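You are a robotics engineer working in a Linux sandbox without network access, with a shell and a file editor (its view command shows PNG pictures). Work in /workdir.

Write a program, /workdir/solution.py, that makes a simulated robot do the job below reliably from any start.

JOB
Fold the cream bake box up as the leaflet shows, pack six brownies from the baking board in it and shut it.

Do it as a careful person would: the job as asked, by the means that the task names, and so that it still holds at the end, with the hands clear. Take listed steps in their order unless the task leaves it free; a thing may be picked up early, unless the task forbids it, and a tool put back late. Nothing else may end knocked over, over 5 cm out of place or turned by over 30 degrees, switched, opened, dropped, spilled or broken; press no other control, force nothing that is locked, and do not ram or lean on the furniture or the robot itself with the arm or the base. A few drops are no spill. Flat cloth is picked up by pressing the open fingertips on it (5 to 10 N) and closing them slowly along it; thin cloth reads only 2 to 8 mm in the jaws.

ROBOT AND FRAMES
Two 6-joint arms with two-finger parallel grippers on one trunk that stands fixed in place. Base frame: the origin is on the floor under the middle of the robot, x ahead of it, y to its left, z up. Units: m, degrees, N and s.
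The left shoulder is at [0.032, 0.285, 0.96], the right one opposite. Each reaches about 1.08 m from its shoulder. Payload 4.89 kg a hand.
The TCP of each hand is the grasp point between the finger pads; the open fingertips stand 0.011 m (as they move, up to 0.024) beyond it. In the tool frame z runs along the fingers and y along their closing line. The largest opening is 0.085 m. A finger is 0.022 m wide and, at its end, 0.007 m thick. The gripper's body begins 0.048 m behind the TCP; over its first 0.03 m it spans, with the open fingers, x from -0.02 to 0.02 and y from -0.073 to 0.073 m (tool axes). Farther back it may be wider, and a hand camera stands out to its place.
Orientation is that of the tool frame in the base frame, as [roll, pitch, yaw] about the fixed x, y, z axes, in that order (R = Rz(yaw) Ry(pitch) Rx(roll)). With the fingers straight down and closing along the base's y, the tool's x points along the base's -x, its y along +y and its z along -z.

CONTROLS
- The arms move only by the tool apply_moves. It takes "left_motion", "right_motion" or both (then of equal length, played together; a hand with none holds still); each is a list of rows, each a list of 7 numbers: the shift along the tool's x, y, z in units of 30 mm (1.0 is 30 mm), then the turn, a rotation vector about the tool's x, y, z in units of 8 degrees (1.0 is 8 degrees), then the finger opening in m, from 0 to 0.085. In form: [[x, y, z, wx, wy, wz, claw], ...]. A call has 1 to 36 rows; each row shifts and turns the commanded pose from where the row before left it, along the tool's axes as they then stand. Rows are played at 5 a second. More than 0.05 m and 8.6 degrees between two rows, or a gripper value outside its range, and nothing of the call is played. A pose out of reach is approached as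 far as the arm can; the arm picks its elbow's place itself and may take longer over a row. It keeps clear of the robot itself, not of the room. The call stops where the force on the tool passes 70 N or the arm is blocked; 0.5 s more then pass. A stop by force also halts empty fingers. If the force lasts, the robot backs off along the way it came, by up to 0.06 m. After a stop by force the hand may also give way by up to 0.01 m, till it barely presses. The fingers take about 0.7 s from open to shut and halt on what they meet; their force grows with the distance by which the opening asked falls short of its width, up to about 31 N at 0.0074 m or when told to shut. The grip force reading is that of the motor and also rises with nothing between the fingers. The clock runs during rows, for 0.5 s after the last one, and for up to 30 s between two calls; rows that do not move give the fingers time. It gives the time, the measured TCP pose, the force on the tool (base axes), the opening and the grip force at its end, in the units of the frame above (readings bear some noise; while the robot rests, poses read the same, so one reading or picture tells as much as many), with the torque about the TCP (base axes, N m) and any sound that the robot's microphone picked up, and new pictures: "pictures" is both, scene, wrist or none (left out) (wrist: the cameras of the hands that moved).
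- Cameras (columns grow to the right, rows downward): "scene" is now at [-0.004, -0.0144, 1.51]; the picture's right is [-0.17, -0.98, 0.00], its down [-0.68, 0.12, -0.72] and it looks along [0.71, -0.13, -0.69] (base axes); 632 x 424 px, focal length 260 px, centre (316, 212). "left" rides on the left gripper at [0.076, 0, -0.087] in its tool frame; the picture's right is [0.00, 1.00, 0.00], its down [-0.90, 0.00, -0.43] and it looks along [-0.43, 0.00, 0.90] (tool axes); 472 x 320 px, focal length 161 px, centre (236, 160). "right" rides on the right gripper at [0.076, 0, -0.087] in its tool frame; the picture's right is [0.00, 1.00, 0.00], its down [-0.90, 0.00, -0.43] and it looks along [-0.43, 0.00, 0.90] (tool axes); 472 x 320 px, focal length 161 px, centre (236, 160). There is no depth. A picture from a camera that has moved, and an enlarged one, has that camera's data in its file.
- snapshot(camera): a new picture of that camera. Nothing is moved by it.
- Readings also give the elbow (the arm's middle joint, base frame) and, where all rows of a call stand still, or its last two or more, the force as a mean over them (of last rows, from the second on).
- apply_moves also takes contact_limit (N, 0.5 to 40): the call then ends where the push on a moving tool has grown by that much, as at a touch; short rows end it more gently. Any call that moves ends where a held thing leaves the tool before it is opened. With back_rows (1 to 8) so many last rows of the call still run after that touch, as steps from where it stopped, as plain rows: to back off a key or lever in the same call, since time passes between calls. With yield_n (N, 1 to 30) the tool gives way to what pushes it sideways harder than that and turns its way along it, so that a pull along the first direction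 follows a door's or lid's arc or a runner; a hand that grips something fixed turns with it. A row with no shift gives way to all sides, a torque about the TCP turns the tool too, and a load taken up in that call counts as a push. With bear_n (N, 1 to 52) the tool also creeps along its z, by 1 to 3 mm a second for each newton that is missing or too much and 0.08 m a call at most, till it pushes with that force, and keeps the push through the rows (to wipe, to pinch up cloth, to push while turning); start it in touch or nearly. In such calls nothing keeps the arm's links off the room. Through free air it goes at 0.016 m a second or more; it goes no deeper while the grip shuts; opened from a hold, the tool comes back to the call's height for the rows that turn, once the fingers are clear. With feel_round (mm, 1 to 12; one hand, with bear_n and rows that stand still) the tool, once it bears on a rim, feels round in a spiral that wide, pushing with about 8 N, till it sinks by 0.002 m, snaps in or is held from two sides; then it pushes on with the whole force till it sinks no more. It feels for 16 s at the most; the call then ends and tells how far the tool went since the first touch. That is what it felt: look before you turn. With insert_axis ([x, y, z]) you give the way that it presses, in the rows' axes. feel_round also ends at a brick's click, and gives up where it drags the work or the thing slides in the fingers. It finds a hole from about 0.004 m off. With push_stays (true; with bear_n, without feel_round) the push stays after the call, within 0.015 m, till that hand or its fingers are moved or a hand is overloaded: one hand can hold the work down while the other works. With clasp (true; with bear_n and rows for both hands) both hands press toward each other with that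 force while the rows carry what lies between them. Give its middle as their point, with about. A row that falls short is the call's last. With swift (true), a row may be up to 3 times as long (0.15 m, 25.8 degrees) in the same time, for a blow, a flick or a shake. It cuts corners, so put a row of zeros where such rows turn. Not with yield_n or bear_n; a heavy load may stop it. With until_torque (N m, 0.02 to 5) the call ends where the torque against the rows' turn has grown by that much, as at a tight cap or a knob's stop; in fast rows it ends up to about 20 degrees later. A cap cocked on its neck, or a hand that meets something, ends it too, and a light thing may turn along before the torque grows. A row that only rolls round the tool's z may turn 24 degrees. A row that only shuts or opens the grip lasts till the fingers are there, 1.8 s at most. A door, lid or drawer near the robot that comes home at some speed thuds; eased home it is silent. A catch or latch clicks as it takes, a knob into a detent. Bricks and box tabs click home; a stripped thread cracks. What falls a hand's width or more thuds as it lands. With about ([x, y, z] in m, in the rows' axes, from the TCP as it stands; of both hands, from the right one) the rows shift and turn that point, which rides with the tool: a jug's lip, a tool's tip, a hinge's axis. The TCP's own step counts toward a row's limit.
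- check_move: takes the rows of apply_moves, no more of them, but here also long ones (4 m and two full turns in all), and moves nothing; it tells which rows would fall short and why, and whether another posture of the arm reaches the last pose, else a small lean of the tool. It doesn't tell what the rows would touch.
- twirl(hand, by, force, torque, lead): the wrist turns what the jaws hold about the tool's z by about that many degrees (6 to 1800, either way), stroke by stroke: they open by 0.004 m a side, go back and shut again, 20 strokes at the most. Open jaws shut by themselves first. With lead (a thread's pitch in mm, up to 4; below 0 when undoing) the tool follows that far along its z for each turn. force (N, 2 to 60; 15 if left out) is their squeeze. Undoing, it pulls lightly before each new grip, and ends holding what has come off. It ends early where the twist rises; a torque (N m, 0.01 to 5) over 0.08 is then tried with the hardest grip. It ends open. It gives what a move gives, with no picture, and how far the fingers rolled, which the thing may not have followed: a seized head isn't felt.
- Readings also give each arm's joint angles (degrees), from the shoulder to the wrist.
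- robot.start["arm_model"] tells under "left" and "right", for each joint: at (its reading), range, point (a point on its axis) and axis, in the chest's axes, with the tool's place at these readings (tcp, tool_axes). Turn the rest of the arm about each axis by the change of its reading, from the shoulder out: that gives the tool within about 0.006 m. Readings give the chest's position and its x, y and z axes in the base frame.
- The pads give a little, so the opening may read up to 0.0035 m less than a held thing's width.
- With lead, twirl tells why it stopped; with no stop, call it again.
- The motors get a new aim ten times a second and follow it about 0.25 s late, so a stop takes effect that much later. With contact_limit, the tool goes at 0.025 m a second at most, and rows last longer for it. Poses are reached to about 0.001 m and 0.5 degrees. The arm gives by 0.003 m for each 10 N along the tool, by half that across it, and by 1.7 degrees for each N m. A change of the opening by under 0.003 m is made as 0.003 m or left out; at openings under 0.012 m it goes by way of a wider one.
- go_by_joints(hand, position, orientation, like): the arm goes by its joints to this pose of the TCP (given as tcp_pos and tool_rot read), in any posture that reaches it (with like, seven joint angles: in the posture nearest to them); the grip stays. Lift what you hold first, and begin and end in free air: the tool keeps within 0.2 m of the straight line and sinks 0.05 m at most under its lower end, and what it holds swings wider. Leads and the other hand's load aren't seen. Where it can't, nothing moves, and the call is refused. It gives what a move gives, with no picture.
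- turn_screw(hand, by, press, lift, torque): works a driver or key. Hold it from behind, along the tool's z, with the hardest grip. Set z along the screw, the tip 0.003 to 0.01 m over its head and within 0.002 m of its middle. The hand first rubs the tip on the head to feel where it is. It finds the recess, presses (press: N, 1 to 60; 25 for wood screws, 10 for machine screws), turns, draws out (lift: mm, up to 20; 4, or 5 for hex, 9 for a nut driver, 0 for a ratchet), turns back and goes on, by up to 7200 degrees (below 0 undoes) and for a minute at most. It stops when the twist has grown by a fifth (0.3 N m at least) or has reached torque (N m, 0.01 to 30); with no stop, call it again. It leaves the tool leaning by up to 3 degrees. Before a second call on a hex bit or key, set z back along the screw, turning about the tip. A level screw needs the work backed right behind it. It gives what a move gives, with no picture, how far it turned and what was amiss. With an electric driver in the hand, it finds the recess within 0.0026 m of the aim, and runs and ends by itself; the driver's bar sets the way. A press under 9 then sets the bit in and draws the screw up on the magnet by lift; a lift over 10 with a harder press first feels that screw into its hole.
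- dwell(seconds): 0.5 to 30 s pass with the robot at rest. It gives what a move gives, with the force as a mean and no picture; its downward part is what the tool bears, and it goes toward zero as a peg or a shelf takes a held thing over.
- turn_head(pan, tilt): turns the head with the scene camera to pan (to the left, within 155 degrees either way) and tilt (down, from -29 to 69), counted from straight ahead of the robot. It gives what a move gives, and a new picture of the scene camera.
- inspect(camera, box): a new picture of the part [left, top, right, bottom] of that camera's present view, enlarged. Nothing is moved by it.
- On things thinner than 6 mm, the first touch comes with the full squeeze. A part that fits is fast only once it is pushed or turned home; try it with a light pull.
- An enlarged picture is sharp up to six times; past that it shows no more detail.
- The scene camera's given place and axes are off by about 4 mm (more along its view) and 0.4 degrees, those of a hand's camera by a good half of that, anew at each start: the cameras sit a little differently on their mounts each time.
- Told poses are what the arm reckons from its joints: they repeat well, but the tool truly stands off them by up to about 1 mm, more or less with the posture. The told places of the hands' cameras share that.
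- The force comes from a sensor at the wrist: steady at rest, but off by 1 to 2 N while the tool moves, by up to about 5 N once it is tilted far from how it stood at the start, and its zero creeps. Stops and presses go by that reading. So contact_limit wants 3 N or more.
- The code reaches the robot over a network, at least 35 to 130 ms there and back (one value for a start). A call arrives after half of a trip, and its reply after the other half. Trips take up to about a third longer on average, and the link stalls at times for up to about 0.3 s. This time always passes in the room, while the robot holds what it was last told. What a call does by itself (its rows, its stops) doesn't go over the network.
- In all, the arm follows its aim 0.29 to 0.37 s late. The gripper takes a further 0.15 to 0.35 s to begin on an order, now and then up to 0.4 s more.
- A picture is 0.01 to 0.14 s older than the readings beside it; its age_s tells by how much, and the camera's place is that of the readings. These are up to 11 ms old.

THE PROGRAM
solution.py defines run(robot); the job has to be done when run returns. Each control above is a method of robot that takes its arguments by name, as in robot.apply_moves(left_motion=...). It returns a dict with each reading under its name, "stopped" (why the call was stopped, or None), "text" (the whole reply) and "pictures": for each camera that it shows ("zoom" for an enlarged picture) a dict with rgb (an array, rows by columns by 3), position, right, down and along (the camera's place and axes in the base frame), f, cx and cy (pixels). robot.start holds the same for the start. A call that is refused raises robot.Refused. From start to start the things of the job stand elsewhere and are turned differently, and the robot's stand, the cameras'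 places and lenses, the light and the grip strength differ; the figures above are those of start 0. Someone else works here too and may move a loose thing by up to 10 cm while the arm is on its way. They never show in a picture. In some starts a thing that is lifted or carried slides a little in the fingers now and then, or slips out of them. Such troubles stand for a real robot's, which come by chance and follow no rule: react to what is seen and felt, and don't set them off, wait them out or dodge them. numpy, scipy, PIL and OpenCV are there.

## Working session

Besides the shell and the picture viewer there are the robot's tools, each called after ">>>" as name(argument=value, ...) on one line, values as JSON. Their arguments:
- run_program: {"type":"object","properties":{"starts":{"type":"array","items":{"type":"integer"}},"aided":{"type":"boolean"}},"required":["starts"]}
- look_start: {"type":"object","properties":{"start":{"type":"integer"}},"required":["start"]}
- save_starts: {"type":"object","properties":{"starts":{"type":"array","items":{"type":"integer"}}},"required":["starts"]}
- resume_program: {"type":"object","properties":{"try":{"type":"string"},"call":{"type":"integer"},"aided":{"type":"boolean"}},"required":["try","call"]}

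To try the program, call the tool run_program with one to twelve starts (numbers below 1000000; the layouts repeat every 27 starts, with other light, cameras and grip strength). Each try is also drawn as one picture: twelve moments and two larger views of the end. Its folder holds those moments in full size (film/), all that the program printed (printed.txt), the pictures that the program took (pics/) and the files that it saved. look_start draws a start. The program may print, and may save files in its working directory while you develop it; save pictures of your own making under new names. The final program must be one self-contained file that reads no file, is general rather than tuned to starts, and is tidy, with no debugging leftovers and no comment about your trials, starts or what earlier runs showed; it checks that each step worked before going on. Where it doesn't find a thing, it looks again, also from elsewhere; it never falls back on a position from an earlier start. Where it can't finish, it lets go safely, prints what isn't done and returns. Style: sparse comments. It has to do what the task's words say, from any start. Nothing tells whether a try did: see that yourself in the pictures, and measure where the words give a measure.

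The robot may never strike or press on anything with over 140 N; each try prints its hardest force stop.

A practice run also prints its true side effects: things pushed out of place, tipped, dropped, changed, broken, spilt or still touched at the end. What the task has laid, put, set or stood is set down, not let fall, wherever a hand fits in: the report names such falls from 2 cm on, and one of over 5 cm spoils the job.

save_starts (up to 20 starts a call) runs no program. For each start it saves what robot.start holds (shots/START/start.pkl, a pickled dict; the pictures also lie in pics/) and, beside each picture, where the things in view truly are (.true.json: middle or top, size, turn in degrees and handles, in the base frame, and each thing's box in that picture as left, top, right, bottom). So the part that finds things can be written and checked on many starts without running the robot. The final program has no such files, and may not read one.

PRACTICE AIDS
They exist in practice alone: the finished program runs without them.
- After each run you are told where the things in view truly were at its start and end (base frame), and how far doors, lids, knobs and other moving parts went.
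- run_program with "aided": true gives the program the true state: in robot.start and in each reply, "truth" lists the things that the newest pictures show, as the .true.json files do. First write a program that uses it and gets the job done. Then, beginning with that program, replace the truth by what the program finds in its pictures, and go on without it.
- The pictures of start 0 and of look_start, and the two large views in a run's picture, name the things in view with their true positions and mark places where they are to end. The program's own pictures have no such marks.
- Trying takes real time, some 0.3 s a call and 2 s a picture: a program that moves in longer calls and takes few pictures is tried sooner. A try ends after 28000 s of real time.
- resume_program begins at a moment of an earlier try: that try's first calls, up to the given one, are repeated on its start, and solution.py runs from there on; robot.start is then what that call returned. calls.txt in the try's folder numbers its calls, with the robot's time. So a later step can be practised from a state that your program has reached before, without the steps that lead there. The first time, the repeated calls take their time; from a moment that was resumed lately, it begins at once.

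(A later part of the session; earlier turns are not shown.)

```bash
cd /workdir; cat src/b_vision.py
```

```text
# ---------------------------------------------------------------- shapes

class Shape:
    """Convex faces on hinged parts. A state gives x, y, z, yaw and the hinges' angles."""

    def __init__(self, hinges, faces, spacing):
        self.hinges = hinges
        self.parts = ['base', *hinges]
        self.faces = [(self.parts.index(part), np.array(corners, float)) for part, corners, _, _ in faces]
        planes, marks = [], []
        for (part, corners), (*_, normal, folds) in zip(self.faces, faces):
            sides = np.roll(corners, -1, 0) - corners
            outs = unit(np.cross(sides, normal))
            outs *= np.sign((corners[0] - corners.mean(0)) @ outs[0])
            bounds = np.column_stack([outs, (corners * outs).sum(1) + 0.3])
            planes.append([(*normal, corners[0] @ normal), *np.resize(bounds, (8, 4))])
            for k, (corner, side, out) in enumerate(zip(corners, sides, outs)):
                count = max(1, int(np.linalg.norm(side) / spacing))
                marks += [(part, k not in folds, *(corner + side * (i + 0.5) / count), *unit(side), *out, *normal)
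                          for i in range(count)]
        self.planes, self.owner = np.array(planes), [part for part, _ in self.faces]
        marks = np.array(marks)
        self.part, self.cut = marks[:, 0].astype(int), marks[:, 1] > 0
        self.mark, self.along, self.out, self.normal = np.split(marks[:, 2:], 4, 1)

    def place(self, state):
        turns, shifts = [turn(UP, state['yaw'])], [vec(state['x'], state['y'], state['z'])]
        for name, (parent, point, axis) in self.hinges.items():
            k = self.parts.index(parent)
            turns.append(turns[k] @ turn(axis, state[name]))
            shifts.append(shifts[k] + (turns[k] - turns[-1]) @ point)
        return np.array(turns), np.array(shifts)

    def points(self, state, chosen=slice(None)):
        turns, shifts = self.place(state)
        part = self.part[chosen]
        return np.einsum('nij,nj->ni', turns[part], self.mark[chosen]) + shifts[part]

    def polygons(self, state):
        turns, shifts = self.place(state)
        return [corners @ turns[part].T + shifts[part] for part, corners in self.faces]

    def first_hit(self, state, eye, targets):
        """The share of the way from the eye to each target at which a face is met, and that face's normal."""
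        turns, shifts = (values[self.owner] for values in self.place(state))
        normals = self.planes[..., :3] @ turns.transpose(0, 2, 1)
        heights = self.planes[..., 3] + (normals @ (shifts - eye)[..., None])[..., 0]
        front = heights[:, 0] < 0
        normals, heights = normals[front], heights[front, :, None]
        rates = normals @ (targets - eye).T
        share = heights[:, 0] / np.minimum(rates[:, 0], -1e-9)
        share[(rates[:, 1:] * share[:, None] > heights[:, 1:]).any(1)] = np.inf
        return share.min(0), normals[share.argmin(0), 0]

    def riding_on(self, hinge):
        """The parts that this hinge moves."""
        parts = [hinge]
        for name, (parent, _, _) in self.hinges.items():
            parts += [name] if parent in parts else []
        return parts

    def edges(self, state, picture, parts=None):
        """The edge points that should show in a picture: their numbers, then for each its pixel, its outward
        direction, the mm per pixel there, and whether it lies before more of the shape."""
        among = np.flatnonzero(np.isin(self.part, [self.parts.index(part) for part in parts or self.parts]))
        turns = self.place(state)[0][self.part[among]]
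        along, out, normal = (np.einsum('nij,nj->ni', turns, v[among]) for v in (self.along, self.out, self.normal))
        points, eye = self.points(state, among), picture.eye
        pixels, sight = picture.project(points), unit(eye - points)
        facing = ((normal * sight).sum(1) > 0.15) & picture.holds(pixels) & (sample(picture.grey, pixels) < 0.5)
        among, points, pixels, sight, along, out, normal = (v[facing] for v in (among, points, pixels, sight, along, out, normal))
        distance = np.linalg.norm(eye - points, axis=1)
        across = unit(np.cross(along, sight))
        across *= np.sign((across * out).sum(1))[:, None]
        hidden = self.first_hit(state, eye, points - across)[0] < 1 - 6 / distance
        beyond, behind = self.first_hit(state, eye, points + across * 4.5)
        inner = np.isfinite(beyond)
        contrast = (np.abs((behind * normal).sum(1)) < 0.9) | self.cut[among] & ((across * normal).sum(1) < -0.35)
        shown = ~hidden & (~inner | contrast & (beyond > 1 - 5 / distance) & bool(self.hinges))
        outward = unit(picture.project(points + along) - pixels)[:, ::-1] * (1, -1)
        outward *= np.sign((outward * (picture.project(points + across) - pixels)).sum(1))[:, None]
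        return [values[shown] for values in (among, pixels, outward, distance / picture.f, inner)]


def rectangle(x0, x1, y0, y1):
    return [(x0, y0), (x1, y0), (x1, y1), (x0, y1)]


def card_shape():
    """The blank: origin under the middle of the base, y toward the lid."""
    hinges, faces = {}, []

    def panel(name, outline, folds, parent=None, at=None, out=None):
        if parent:
            hinges[name] = parent, vec(*at, 1.5), np.cross(out, UP)
        for z, normal in ((3, UP), (0, -UP)):
            faces.append((name, [(x, y, z) for x, y in outline], normal, folds))

    panel('base', rectangle(-86.5, 86.5, -91.5, 91.5), (0, 1, 2, 3))
    panel('front', rectangle(-86.5, 86.5, -142.5, -91.5), (0, 2), 'base', (0, -91.5), -Y)
    panel('top', rectangle(-82.5, 82.5, -149.5, -142.5), (0, 2), 'front', (0, -142.5), -Y)
    panel('inner', rectangle(-82.5, 82.5, -198, -149.5), (0, 2), 'top', (0, -149.5), -Y)
    panel('back', rectangle(-86.5, 86.5, 91.5, 142.7), (0, 2), 'base', (0, 91.5), Y)
    panel('lid', rectangle(-82, 82, 142.7, 315.3), (0, 1, 2, 3), 'back', (0, 142.7), Y)
    panel('flap', [(-77, 315.3), (77, 315.3), (66, 358), (-66, 358)], (0,), 'lid', (0, 315.3), Y)
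    wing = [(82, 309), (82, 148.5), (90, 151), (98.5, 156.5), (106.5, 164), (114.5, 176), (125, 196), (125, 292.5)]
    for s in (-1, 1):
        panel('inner', rectangle(s * 29, s * 65, -201.5, -197), (1, 2, 3))
        panel(('side', s), rectangle(s * 86.5, s * 138, -88, 88), (0, 2, 3), 'base', (s * 86.5, 0), s * X)
        panel(('wing', s), [(s * x, y) for x, y in wing], (0,), 'lid', (s * 82.1, 0), s * X)
        for t, end in ((-1, 148.5), (1, 146.5)):
            ear = [(89, 88), (136, 88), (136, end - 20), (126, end), (89, end)]
            panel(('ear', s, t), [(s * x, t * y) for x, y in ear], (0,), ('side', s), (0, t * 88.1), t * Y)
    return Shape(hinges, faces, 7)


def block_shape(length, width, height, spacing):
    low, high = ([(x, y, z) for x, y in rectangle(-length / 2, length / 2, -width / 2, width / 2)] for z in (0, height))
    faces = [('base', high, UP, range(4))]
    for k, normal in enumerate((-Y, X, Y, -X)):
        faces.append(('base', [low[k], low[(k + 1) % 4], high[(k + 1) % 4], high[k]], normal, range(4)))
    return Shape({}, faces, spacing)


CARD = card_shape()
BROWNIE = block_shape(42.5, 51.5, 22, 4)
BOARD = block_shape(150, 250, 10, 8)
TABLE = 740.0
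RIM = 10.0
TABLE_GRID = np.array([(x, y, TABLE) for x in range(690, 1060, 10) for y in range(-500, 500, 10)])


def frame_of(state):
    return Frame(state['x'], state['y'], state['z'], state['yaw'])


def at_frame(state, frame):
    return {**state, 'x': frame.origin[0], 'y': frame.origin[1], 'yaw': frame.yaw}


# ---------------------------------------------------------------- pictures

def sample(image, pixels):
    grid = np.asarray(pixels, np.float32).reshape(-1, 2)
    padded = np.resize(grid, (len(grid) // 1000 + 1, 1000, 2))
    values = cv2.remap(image, padded, None, cv2.INTER_LINEAR, borderMode=cv2.BORDER_REPLICATE)
    return values.reshape(-1)[:len(grid)].reshape(np.shape(pixels)[:-1])


class Picture:
    """A picture with its camera. The mount is that camera's correction: a shift and a turn in its own axes."""

    def __init__(self, data, mount, solids):
        self.mount = mount
        self.origin = vec(*data['position']) * 1000
        self.axes = np.column_stack([data['right'], data['down'], data['along']])
        self.f, self.centre = data['f'], vec(data['cx'], data['cy']) - 0.5
        rgb = cv2.GaussianBlur(data['rgb'].astype(np.float32), (0, 0), 0.7)
        self.size = vec(rgb.shape[1], rgb.shape[0])
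        red, green, blue = cv2.split(rgb + 4)
        seen = self.project(TABLE_GRID)
        r, g, b = (sample(channel, seen) for channel in (red, green, blue))
        top = self.holds(seen) & (g < 0.76 * r) & (b > 0.75 * g) & (r > 50)
        if top.sum() > 20:
            r, g, b = r[top], g[top], b[top]
            level, tint = float(np.percentile(r, 65)), (0.63 / float(np.median(g / r)), 0.58 / float(np.median(b / r)))
        else:
            level, tint = 160.0, (1.0, 1.0)
        self.red, self.green, self.blue = red, green, blue = red / level, green * tint[0] / level, blue * tint[1] / level
        self.pale = (green + blue) / 2 - 0.605 * red
        grey = blue > red * np.interp(red, (0.3, 0.6, 0.95, 1.1), (0.72, 0.9, 0.95, 1.1))
        self.grey = cv2.morphologyEx(grey.astype(np.float32), cv2.MORPH_OPEN, np.ones((4, 4)))
        for solid in solids:
            if ((solid - self.origin) @ self.axes[:, 2]).min() > 3:
                cv2.fillConvexPoly(self.grey, cv2.convexHull(self.project(solid).astype(np.int32)), 1)
        self.cream = ((self.pale > 0.16 * red) & (red > 0.4)).astype(np.float32) * (1 - self.grey)
        self.card = ((self.pale > 0.08 * red) & (red > 0.22)).astype(np.float32) * (1 - self.grey)
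        self.shade = np.log(green + 0.1)
        self.wood = np.clip((green - blue) / red, 0, 1)

    def brown(self):
        pitch = (self.origin[2] - TABLE) / max(-self.axes[2, 2], 0.5) / self.f
        wide, speck = (np.ones((max(2, int(size / pitch)),) * 2) for size in (130, 6))
        dark = 1 - cv2.morphologyEx(self.red, cv2.MORPH_OPEN, speck) / cv2.morphologyEx(self.red, cv2.MORPH_CLOSE, wide)
        hue = (self.green > 0.675 * self.red) & (self.pale < 0.19 * self.red)
        return np.clip((dark - 0.2) / 0.2, 0, 1) * hue * (1 - self.grey)

    @property
    def eye(self):
        return self.origin + self.axes @ self.mount[:3]

    def project(self, points):
        local = (points - self.eye) @ (self.axes @ Rotation.from_rotvec(self.mount[3:], degrees=True).as_matrix())
        return local[..., :2] / np.maximum(local[..., 2:], 1) * self.f + self.centre

    def holds(self, pixels):
        return ((pixels > 3) & (pixels < self.size - 4)).all(-1)

    def cover(self, polygons):
        """The pixels that these polygons cover."""
        mask = np.zeros(self.card.shape, np.uint8)
        for outline in np.split(self.project(np.vstack(polygons)), np.cumsum([len(corners) for corners in polygons[:-1]])):
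            cv2.fillConvexPoly(mask, (outline * 8).astype(np.int32), 1, shift=3)
        return mask > 0

    def strike_out(self, brownie):
        """Take a known brownie out of the brown image."""
        corners = (np.vstack(BROWNIE.polygons(brownie))[:, None] + BALL * 5).reshape(-1, 3)
        cv2.fillConvexPoly(self.brown, cv2.convexHull(self.project(corners).astype(np.int32)), 0)

    def read(self, image, points):
        pixels = self.project(points)
        return sample(image, pixels) * self.holds(pixels)


def card_look(picture):
    """The image that falls at the card's edges, by how much at least, and where the card may be."""
    return picture.pale, 0.025, picture.card


def brownie_look(picture):
    return -np.log(picture.red + 0.1), 0.08, picture.brown


def board_look(picture):
    return picture.green - 0.63 * picture.red, 0.04, np.maximum(picture.card, picture.wood > 0.11)


def find_edges(picture, look, reach, pixels, outward, pitch, inner):
    """How far out each edge really lies, in pixels, and whether it was found."""
    feature, least, inside = look(picture)
    limit = np.maximum(reach / pitch, 1.5)
    steps = np.arange(-2 * int(limit.max() + 2), 2 * int(limit.max() + 2) + 1) / 2
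    lines = pixels[:, None] + outward[:, None] * steps[:, None]
    sideways = (outward[:, ::-1] * (1, -1) * np.maximum(1.3 / pitch, 1)[:, None])[:, None]
    profiles = (sum(sample(image, lines + k * sideways) for k in (-1, 0, 1)) / 3 for image in (feature, picture.shade))
    fall, dimming = (profile[:, :-4] - profile[:, 4:] for profile in profiles)
    fall[inner] = np.abs(dimming[inner]) * least / 0.05
    steps, lines = steps[2:-2], lines[:, 2:-2]
    peak = (fall >= np.roll(fall, 1, 1)) & (fall > np.roll(fall, -1, 1)) & (fall > least)
    peak &= np.abs(steps) <= limit[:, None]
    peak &= sample(inside, lines - 2.5 * outward[:, None]) > 0.5
    peak &= sample(picture.grey, lines + 2.5 * outward[:, None]) < 0.5
    merit = peak * np.sqrt(np.maximum(fall, 0)) * (1.3 - (steps / limit[:, None]) ** 2)
    best = np.clip(merit.argmax(1), 1, len(steps) - 2)
    a, b, c = (fall[np.arange(len(best)), best + k] for k in (-1, 0, 1))
    return steps[best] + np.clip((a - c) / (4 * np.minimum(a - 2 * b + c, -1e-6)), -0.5, 0.5), peak.any(1)


def fit(shape, look, state, pictures, slack, reaches=(10, 6, 4, 2.5, 2.5), mounts=()):
    """Fit a shape to the edges in the pictures.

    slack tells how far each free value may be off; mounts lists (mount, slack) for cameras to correct too.
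    Returns the state and the share of its edges that were found.
    """
    names = list(slack)
    prior = np.concatenate([[state[name] for name in names], *(np.zeros(6) for _ in mounts)])
    loose = np.concatenate([list(slack.values()), *(s for _, s in mounts)])
    values = np.concatenate([prior[:len(names)], *(m for m, _ in mounts)])

    def use(values):
        for k, (mount, _) in enumerate(mounts):
            mount[:] = values[len(names) + 6 * k:][:6]
        return {**state, **dict(zip(names, values))}

    def misses(values):
        now = use(values)
        return np.concatenate([((picture.project(shape.points(now, chosen)) - pixels) * scale).sum(1)
                               for picture, chosen, pixels, scale in matches])

    for reach in reaches:
        now, matches, expected = use(values), [], 0
        for picture in pictures:
            chosen, pixels, outward, pitch, inner = shape.edges(now, picture)
            if len(chosen):
                offset, found = find_edges(picture, look, reach, pixels, outward, pitch, inner)
                found &= ~inner | (reach < 5)
                trust = np.where(inner, 0.5, np.where(shape.cut[chosen], 1, 0.7))
                scale = outward * (pitch / np.hypot(1, 0.5 * pitch) * trust)[:, None]
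                if found.any():
                    matches.append((picture, chosen[found], (pixels + outward * offset[:, None])[found], scale[found]))
                expected += np.where(inner, found, 1).sum()
        if not matches:
            return now, 0
        slope = np.column_stack([misses(values + 0.01 * e) for e in np.eye(len(values))])
        miss = misses(values)
        slope = (slope - miss[:, None]) / 0.01
        change = np.zeros(len(values))
        for width in reach * vec(1, 0.6, 0.4, 0.3, 0.25, 0.25):
            weight = 0.4 / (1 + ((miss + slope @ change) / width) ** 2) ** 1.5
            change = np.linalg.solve(slope.T * weight @ slope + np.diag(loose ** -2.0),
                                     (prior - values) / loose ** 2 - slope.T * weight @ miss)
        values = values + change
    return use(values), (np.abs(misses(values)) < 1.5).sum() / max(expected, 8)


def merit(state, pictures, parts=None, reach=3):
    """How well the pictures bear the card out: by the edges of these parts, and by what it covers."""
    total, polygons = 0, CARD.polygons(state)
    for picture in pictures:
        _, *edges = CARD.edges(state, picture, parts)
        *_, pitch, inner = edges
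        if len(pitch):
            offset, found = find_edges(picture, card_look, reach, *edges)
            total += ((found * (1 - (offset * pitch / (1.5 * reach)) ** 2) - 0.35) * np.where(inner, 0.6, 1)).sum()
        area = (np.linalg.norm(picture.eye - frame_of(state).origin) / picture.f) ** 2
        total += (2 * picture.card + picture.grey - 1)[picture.cover(polygons)].sum() * area / 100
    return total


def scan(state, hinge, low, high, step):
    """The states in which the hinge takes what rides on it through its range, by so many mm a step."""
    moved = np.linalg.norm(CARD.points({**state, hinge: state[hinge] + 1}) - CARD.points(state), axis=1).max()
    return [state, *({**state, hinge: angle} for angle in (low, *span(low, high, step / moved)))]


def scan_hinges(state, pictures, unknown):
    """The angles of the unknown hinges that the pictures bear out best."""
    def best(states, hinge, reach):
        return max(states, key=lambda other: merit(other, pictures, CARD.riding_on(hinge), reach)
                   - sum(abs(other[name] - state[name]) for name in unknown) / 30)

    first, *others = unknown
    if others and others[0] in CARD.riding_on(first):
        starts = [state, *({**state, first: angle} for angle in span(*unknown[first], 10))]
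        state = best([other for start in starts for other in scan(start, others[0], *unknown[others[0]], 11)], first, 6)
    for hinge in [*unknown, *others[:1]]:
        state = best(scan(state, hinge, *unknown[hinge], 3.5), hinge, 3)
    return state


def search(shape, state, picture, image, reach, swing, step):
    """The shift and turn of the shape that best puts its outline round the bright part of the image."""
    chosen, _, outward, pitch, inner = shape.edges(state, picture)
    if inner.all():
        return state
    every = np.flatnonzero(~inner)[::max(1, (~inner).sum() // 90)]
    chosen, pitch = chosen[every], np.median(pitch)
    frame = frame_of(state)
    points, along = frame.local(shape.points(state, chosen)), outward[every]
    image = cv2.GaussianBlur(image, (0, 0), max(0.5, 0.35 * step / pitch))
    offsets = np.arange(-reach, reach + 0.1, step)
    shifts = np.array([(x, y, 0) for x in offsets for y in offsets])
    radius = np.linalg.norm(points[:, :2], axis=1).max()
    best = -np.inf, frame
    for yaw in span(-swing, swing, np.degrees(1.2 * step / radius)):
        turned = frame.child(0, 0, yaw)
        edge = picture.project(turned.world(points) + shifts[:, None])
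        out = along @ turn(UP, yaw)[:2, :2] * max(1.5, 0.7 * step / pitch)
        scores = ((sample(image, edge - out) - sample(image, edge + out)) * picture.holds(edge)).mean(1)
        if scores.max() > best[0]:
            best = scores.max(), Frame(*(frame.origin + shifts[scores.argmax()]), turned.yaw)
    return at_frame(state, best[1])


def search_card(guess, picture, reach):
    rough = search(CARD, guess, picture, (picture.cream + 2 * picture.card + 1.5 * picture.grey) / 3, reach, 180 if reach > 200 else 40, max(10, reach / 15))
    return fit(CARD, card_look, rough, [picture], {'x': 30, 'y': 30, 'yaw': 10}, (20, 12, 6))[0]


def locate_card(guess, pictures, loose, unknown):
    """Fit the card. Loose hinges may have moved a little; unknown ones lie anywhere in their given ranges."""
    slack = {'x': 12, 'y': 12, 'yaw': 5, **{hinge: 3 for hinge in (*loose, *unknown)}}
    state, support = fit(CARD, card_look, guess, pictures, slack)
    if unknown:
        state, support = fit(CARD, card_look, scan_hinges(state, pictures, unknown), pictures, slack, (4, 2.5, 2.5))
    return state, support


def find_table_edge(picture, guess, reach, swing, step):
    """The table's near edge as a frame whose x points into the table, and how well its wooden rim shows."""
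    lengths = np.arange(-400, 401, 10.0)
    depths = np.arange(-reach, reach + 0.1, step)
    grid = np.stack(np.meshgrid(depths + RIM, lengths, [0.0], indexing='ij'), -1)[:, :, 0]
    width = max(2.5, 1.5 * step)
    best = 0, guess
    for yaw in span(-swing, swing, step / 6):
        frame = guess.child(0, 0, yaw)
        points = frame.world(grid)
        rim, top = (picture.read(picture.wood, points + k * width * frame.R[:, 0]) for k in (-1, 1))
        valid = (rim > 0) & (top > 0) & (top < 0.2)
        scores = (np.clip(rim - top, 0, 0.3) * valid).sum(1) / max(valid.sum(1).max(), 20)
        if scores.max() > best[0]:
            best = scores.max(), frame.child(depths[scores.argmax()], 0, 0)
    return best[1], best[0]


def top_of(brownie):
    return frame_of(brownie).world([(x, y, 23) for x in range(-18, 19, 4) for y in range(-22, 23, 4)])


def settle_brownie(guess, picture, slack):
    """The brownie that lies almost as guessed, or None."""
    state, support = fit(BROWNIE, brownie_look, guess, [picture], slack, (7, 5, 3, 2.5))
    if picture.read(picture.brown, top_of(state)).mean() > 0.45 and support > 0.3:
        return {**state, 'support': support}


def fit_brownie(guess, picture, reach):
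    """The brownie near the guess, or None."""
    rough = search(BROWNIE, guess, picture, picture.brown, reach, 90, 3)
    fits = [settle_brownie({**rough, 'yaw': rough['yaw'] + extra}, picture, {'x': 10, 'y': 10, 'yaw': 20}) for extra in (0, 90)]
    return max(filter(None, fits), key=lambda state: state['support'], default=None)


def distinct(brownies):
    kept = []
    for state in sorted(brownies, key=lambda state: -state['support']):
        if all(np.hypot(state['x'] - other['x'], state['y'] - other['y']) > 41 for other in kept):
            kept.append(state)
    return kept


def find_brownies(picture, table, floor_at):
    """All brownies in the picture; floor_at gives the height of what lies under a point."""
    grid = table.world(np.stack(np.meshgrid(np.arange(0, 560, 3.0), np.arange(-900, 600, 3.0), [20.0]), -1)[:, :, 0])
    brown = cv2.GaussianBlur(picture.read(picture.brown, grid).astype(np.float32), (0, 0), 4.5)
    found = []
    for _ in range(20):
        spot = np.unravel_index(brown.argmax(), brown.shape)
        if brown[spot] < 0.4:
            break
        x, y, _ = grid[spot]
        state = fit_brownie({'x': x, 'y': y, 'z': floor_at(grid[spot]), 'yaw': 0.0}, picture, 15)
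        if state and floor_at(frame_of(state).origin) != state['z']:
            state = fit_brownie({**state, 'z': floor_at(frame_of(state).origin)}, picture, 15)
        found += [state] if state else []
        brown[np.linalg.norm(grid - grid[spot], axis=-1) < 30] = 0
    return distinct(found)


def find_board(picture, guess, reach, box):
    """The baking board within reach of the guess, and the share of its edges that were found."""
    wood = np.maximum(np.clip((picture.wood - 0.075) / 0.06, 0, 1), picture.brown) * ~picture.cover(CARD.polygons(box))
    guesses = guess, search(BOARD, guess, picture, wood.astype(np.float32), reach, 90, 12)
    return max((fit(BOARD, board_look, state, [picture], {'x': 20, 'y': 20, 'yaw': 10}, (14, 10, 6, 4)) for state in guesses),
               key=lambda result: result[1])
```

```bash
cd /workdir; cat src/a_geometry.py src/c_robot.py
```

```text
"""Fold the bake box, pack six brownies in it and shut it. Lengths are in mm, angles in degrees."""
import contextlib
import functools
import itertools
import re

import cv2
import numpy as np
from scipy.spatial.transform import Rotation

LEFT, RIGHT = 'left', 'right'
HANDS = (LEFT, RIGHT)
OTHER = {LEFT: RIGHT, RIGHT: LEFT}
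SIDE = {LEFT: 1, RIGHT: -1}
X, Y, UP = np.eye(3)
DOWN = np.diag([-1.0, 1.0, -1.0])


class Trouble(Exception):
    """A step did not go as planned."""


def vec(*values):
    return np.array(values, float)


def unit(v):
    return np.asarray(v, float) / np.linalg.norm(v, axis=-1, keepdims=True)


def sin(angle):
    return np.sin(np.radians(angle))


def cos(angle):
    return np.cos(np.radians(angle))


def wrap(angle, period=360):
    return (angle + period / 2) % period - period / 2


def span(start, end, step):
    return np.linspace(start, end, int(abs(end - start) / step) + 2)[1:]


def turn(axis, angle):
    x, y, z = axis
    k = np.array([[0, -z, y], [z, 0, -x], [-y, x, 0]]) / np.sqrt(x * x + y * y + z * z)
    return np.eye(3) + sin(angle) * k + (1 - cos(angle)) * k @ k


def axes(along, closing):
    z = unit(along)
    y = unit(closing - z * (z @ closing))
    return np.column_stack([np.cross(y, z), y, z])


def finger_reach(gap):
    """How far the fingertips stand beyond the TCP."""
    return np.sqrt(57.5 ** 2 - (gap / 2 - 5.5) ** 2) - 33


class Pose:
    """A tool pose with the finger gap, and the pace (mm a row) at which the hand goes there."""

    def __init__(self, p, R, gap, pace=45):
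        self.p, self.R, self.gap, self.pace = np.asarray(p, float), R, float(gap), pace

    def __add__(self, shift):
        return Pose(self.p + shift, self.R, self.gap, self.pace)

    def opened(self, gap):
        return Pose(self.p, self.R, gap, self.pace)

    def rolled(self):
        return Pose(self.p, self.R * (-1, -1, 1), self.gap, self.pace)


class Frame:
    def __init__(self, x, y, z, yaw):
        self.origin, self.yaw, self.R = vec(x, y, z), yaw, turn(UP, yaw)

    def world(self, points):
        return self.origin + np.asarray(points, float) @ self.R.T

    def local(self, points):
        return (np.asarray(points, float) - self.origin) @ self.R

    def child(self, x, y, yaw):
        return Frame(*self.world((x, y, 0)), self.yaw + yaw)

    def tool(self, tip, R, gap=0):
        """The pose that puts the fingertips at tip; tip and R are given in this frame."""
        R = self.R @ R
        return Pose(self.world(tip) - R[:, 2] * finger_reach(gap), R, gap)


def slow(pace, poses):
    return [Pose(pose.p, pose.R, pose.gap, pace) for pose in poses]


def between(a, b, step, angle):
    swing = Rotation.from_matrix(a.R.T @ b.R).as_rotvec()
    rows = max(np.linalg.norm(b.p - a.p) / step, np.degrees(np.linalg.norm(swing)) / angle)
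    parts = np.linspace(0, 1, max(1, int(np.ceil(rows - 1e-6))) + 1)[1:]
    turns = Rotation.from_rotvec(np.outer(parts, swing)).as_matrix()
    return [Pose(a.p + (b.p - a.p) * t, a.R @ R, b.gap) for t, R in zip(parts, turns)]


# ---------------------------------------------------------------- arms and cameras

JOINTS = [0, 1, 3, 4, 5, 6]
ROWS = 36
HAND_CAMERA = vec(76, 0, -87)
REST = {LEFT: Pose((520, 580, 1020), DOWN, 0), RIGHT: Pose((500, -600, 1020), DOWN, 0)}
BALL = unit([(x, y, z) for x in (-1, 0, 1) for y in (-1, 0, 1) for z in (-1, 0, 1) if x or y or z])


class Arm:
    """One arm's kinematics, with a margin at the ends of its joints."""

    def __init__(self, model, chest):
        self.zero = vec(*model['at'])[JOINTS]
        self.limits = np.array(model['range'])[JOINTS] + np.outer([5, 5, 16, 5, 5, 7], [1, -1])
        self.points = (np.array(model['point'])[JOINTS] + chest) * 1000
        self.axes = unit(np.array(model['axis'])[JOINTS])
        self.tcp = (vec(*model['tcp']) + chest) * 1000
        self.tool = Rotation.from_matrix(np.transpose(model['tool_axes'])).as_matrix()

    def forward(self, joints):
        R, shift, points, directions = np.eye(3), np.zeros(3), [], []
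        turns = Rotation.from_rotvec(self.axes * (joints - self.zero)[:, None], degrees=True).as_matrix()
        for point, axis, step in zip(self.points, self.axes, turns):
            points.append(R @ point + shift)
            directions.append(R @ axis)
            R = R @ step
            shift = points[-1] - R @ point
        return R @ self.tcp + shift, R @ self.tool, np.array(points), np.array(directions)

    def follows(self, joints, path, clear):
        """Whether the arm can follow the path, with its wrist joints only in places that are clear."""
        last, wrists = Pose(*self.forward(joints)[:2], 0), []
        for goal in path:
            for pose in between(last, goal, 60, 15):
                for _ in range(12):
                    p, R, points, directions = self.forward(joints)
                    miss = np.r_[(pose.p - p) / 300, Rotation.from_matrix(pose.R @ R.T).as_rotvec()]
                    if np.abs(miss).max() < 3e-3:
                        break
                    slope = np.vstack([np.cross(directions, p - points).T / 300, directions.T])
                    step = slope.T @ np.linalg.solve(slope @ slope.T + 1e-4 * np.eye(6), miss)
                    joints = np.clip(joints + np.degrees(step) * min(1, 0.4 / np.abs(step).max()), *self.limits.T)
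                else:
                    return False
                wrists += list(points[3:5])
            last = goal
        return clear(np.array(wrists))


def finger_solids(pose):
    """Corner points of convex solids that cover a gripper's fingers and their links."""
    half, tip = pose.gap / 2, finger_reach(pose.gap)
    fingers = [(12, half - 1, half + 8, tip + 1), (12, half - 1, half + 15, tip - 38)]
    links = [(20, half - 4, half + 18, tip - 38), (20, 0, half / 2 + 56, -66), (20, 0, 45, -76)]
    return [np.array([(s * x, side * y, z) for x, *ys, z in levels for y in ys for s in (-1, 1)]) @ pose.R.T + pose.p
            for levels in (fingers, links) for side in (-1, 1)]


def hand_gap(pose, points):
    """Roughly how far the points keep from the gripper and its camera."""
    local = (points - pose.p) @ pose.R
    back, levels = finger_reach(pose.gap) - local[:, 2], (0, 37, 38, 51, 87)
    width = np.interp(back, levels, (11, 11, 20, 20, 20))
    thickness = np.interp(back, levels, vec(7, 13, 18, 32, 61) + pose.gap / 2 * vec(1, 1, 1, 0.85, 0.3))
    gripper = np.max([np.abs(local[:, 0]) - width, np.abs(local[:, 1]) - thickness, -back], axis=0)
    return min(gripper.min(), np.linalg.norm(local - HAND_CAMERA, axis=1).min() - 28)


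class Hands:
    def __init__(self, robot, clear):
        self.robot, self.reply, self.clear = robot, robot.start, clear
        self.arms = {hand: Arm(robot.start['arm_model'][hand], robot.start['chest position']) for hand in HANDS}
        self.aim = {hand: self.pose(hand) for hand in HANDS}
        self.rest_joints = {}
        self.pressing = {}
        self.laden = None
        self.clicks = 0

    def pose(self, hand):
        R = Rotation.from_euler('xyz', self.reply[hand + '_tool_rot'], degrees=True).as_matrix()
        return Pose(vec(*self.reply[hand + '_tcp_pos']) * 1000, R, np.clip(self.reply[hand + '_finger_gap'] * 1000, 0, 85))

    def force(self, hand):
        return vec(*self.reply[hand + '_wrist_force'])

    def joints(self, hand):
        return vec(*self.reply[hand + '_joint angles'])[JOINTS]

    def solids(self, hand):
        pose, points = self.pose(hand), self.arms[hand].forward(self.joints(hand))[2]
        palm, stalk, lens = pose.p + np.array([(0, 0, -110), (30, 0, -95), (85, 0, -100)]) @ pose.R.T
        limbs = [(*points[2:4], 55), (*points[3:5], 62), (*points[4:6], 62), (points[5], palm, 48), (stalk, lens, 28)]
        return finger_solids(pose) + [np.vstack([a + BALL * radius, b + BALL * radius]) for a, b, radius in limbs]

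    def rows(self, hand, path):
        rows = []
        for a, b in zip([self.aim[hand], *path], path):
            swing = Rotation.from_matrix(a.R.T @ b.R).as_rotvec(degrees=True)
            rows.append([float(value) for value in (*a.R.T @ (b.p - a.p) / 30, *swing / 8, b.gap / 1000)])
        return rows

    def could(self, hand, path):
        """Whether the arm could follow the path from its rest pose."""
        return self.arms[hand].follows(self.rest_joints[hand], path, self.clear)

    def allowed(self, *turns):
        """Whether the robot finds no fault with these (hand, path) turns, made one after the other."""
        rows = {hand: [] for hand, _ in turns}
        for k, (hand, path) in enumerate(turns):
            room = (ROWS - len(rows[hand])) // (len(turns) - k)
            steps = self.rows(hand, [path[int(i)] for i in np.linspace(0, len(path) - 1, min(len(path), room))])
            for other in rows:
                rows[other] += steps if other == hand else [[0.0] * 6 + (rows[other] or steps)[-1][6:]] * len(steps)
        try:
            return 'fall short' not in self.robot.check_move(**{hand + '_motion': rows[hand] for hand in rows})['text']
        except self.robot.Refused:
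            return True

    def can(self, hand, path):
        """Whether the arm can follow the path from where it is."""
        return self.arms[hand].follows(self.joints(hand), path, self.clear) and self.allowed((hand, path))

    def go(self, paths, guard=None):
        """Play the hands' paths together. A guarded move is slow and takes a touch of `guard` newtons for a mishap."""
        rows = {}
        for hand, path in {**{hand: [pose] for hand, pose in self.pressing.items()}, **paths}.items():
            rows[hand] = [pose for a, b in zip([self.aim[hand], *path], path)
                          for pose in between(a, b, b.pace, min(8, 0.57 * b.pace))]
        count = max(map(len, rows.values()))
        rows = {hand: path + path[-1:] * (count - len(path)) for hand, path in rows.items()}
        for first in range(0, count, ROWS):
            part = {hand: path[first:first + ROWS] for hand, path in rows.items()}
            self.reply = self.robot.apply_moves(**{hand + '_motion': self.rows(hand, path) for hand, path in part.items()},
                                                **({'contact_limit': guard} if guard else {}))
            self.clicks += sum(line.count('click') for line in re.findall(r'heard:.*', self.reply['text']))
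            self.aim.update({hand: path[-1] for hand, path in part.items()})
            why = self.reply['stopped']
            if not why and 'out of reach' not in self.reply['text']:
                continue
            stop = re.search(r'row (\d+)', self.reply['text'])
            row = min(int(stop.group(1)) if stop else 1, len(next(iter(part.values())))) - 1
            for hand, path in part.items():
                if why or hand in paths:
                    self.aim[hand] = self.pose(hand).opened(path[row].gap)
            if not why or 'left the tool' not in why:
                raise Trouble(why or 'a pose was out of reach')
            if self.laden:
                raise Trouble('a held thing left the fingers')
            return self.go({hand: path[first + row:] for hand, path in rows.items()}, guard)

    def way_home(self, hand, start, gap):
        """From start to the rest pose; round the longer way where the shorter would wind the wrist to its end."""
        rest = REST[hand].opened(gap)
        midway = start.R @ Rotation.from_rotvec(Rotation.from_matrix(start.R.T @ rest.R).as_rotvec() / 2).as_matrix()
        unwound = self.arms[hand].forward((self.joints(hand) + self.rest_joints[hand]) / 2)[1]
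        return [rest] if np.trace(midway.T @ unwound) > 1 else [Pose((start.p + rest.p) / 2, unwound, gap), rest]

    def swing_home(self, hand):
        """Go to the rest pose joint by joint."""
        self.reply = self.robot.go_by_joints(hand=hand, position=(REST[hand].p / 1000).tolist(), orientation=[180, 0, 180],
                                             like=np.insert(self.rest_joints[hand], 2, 0).tolist())
        self.aim[hand] = self.pose(hand).opened(self.aim[hand].gap)


class Eyes:
    def __init__(self, robot, hands):
        self.robot, self.hands = robot, hands
        self.mounts = {camera: np.zeros(6) for camera in ('scene', *HANDS)}
        self.wide = None

    def picture(self, data, camera):
        return Picture(data, self.mounts[camera], [solid for hand in HANDS for solid in self.hands.solids(hand)])

    def snap(self, camera):
        picture = self.picture(self.robot.snapshot(camera=camera)['pictures'][camera], camera)
        if camera == 'scene':
            self.wide = picture
        return picture

    def zoom(self, points, margin):
        """The scene camera's enlarged view of these points and margin mm around them."""
        pixels = self.wide.project(points[:, None] + BALL * margin).reshape(-1, 2)
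        low = np.clip(pixels.min(0), 0, self.wide.size - 20)
        high = np.clip(pixels.max(0), low + 20, self.wide.size)
        reply = self.robot.inspect(camera='scene', box=[int(value) for value in (*low, *high)])
        return self.picture(reply['pictures']['zoom'], 'scene')
```

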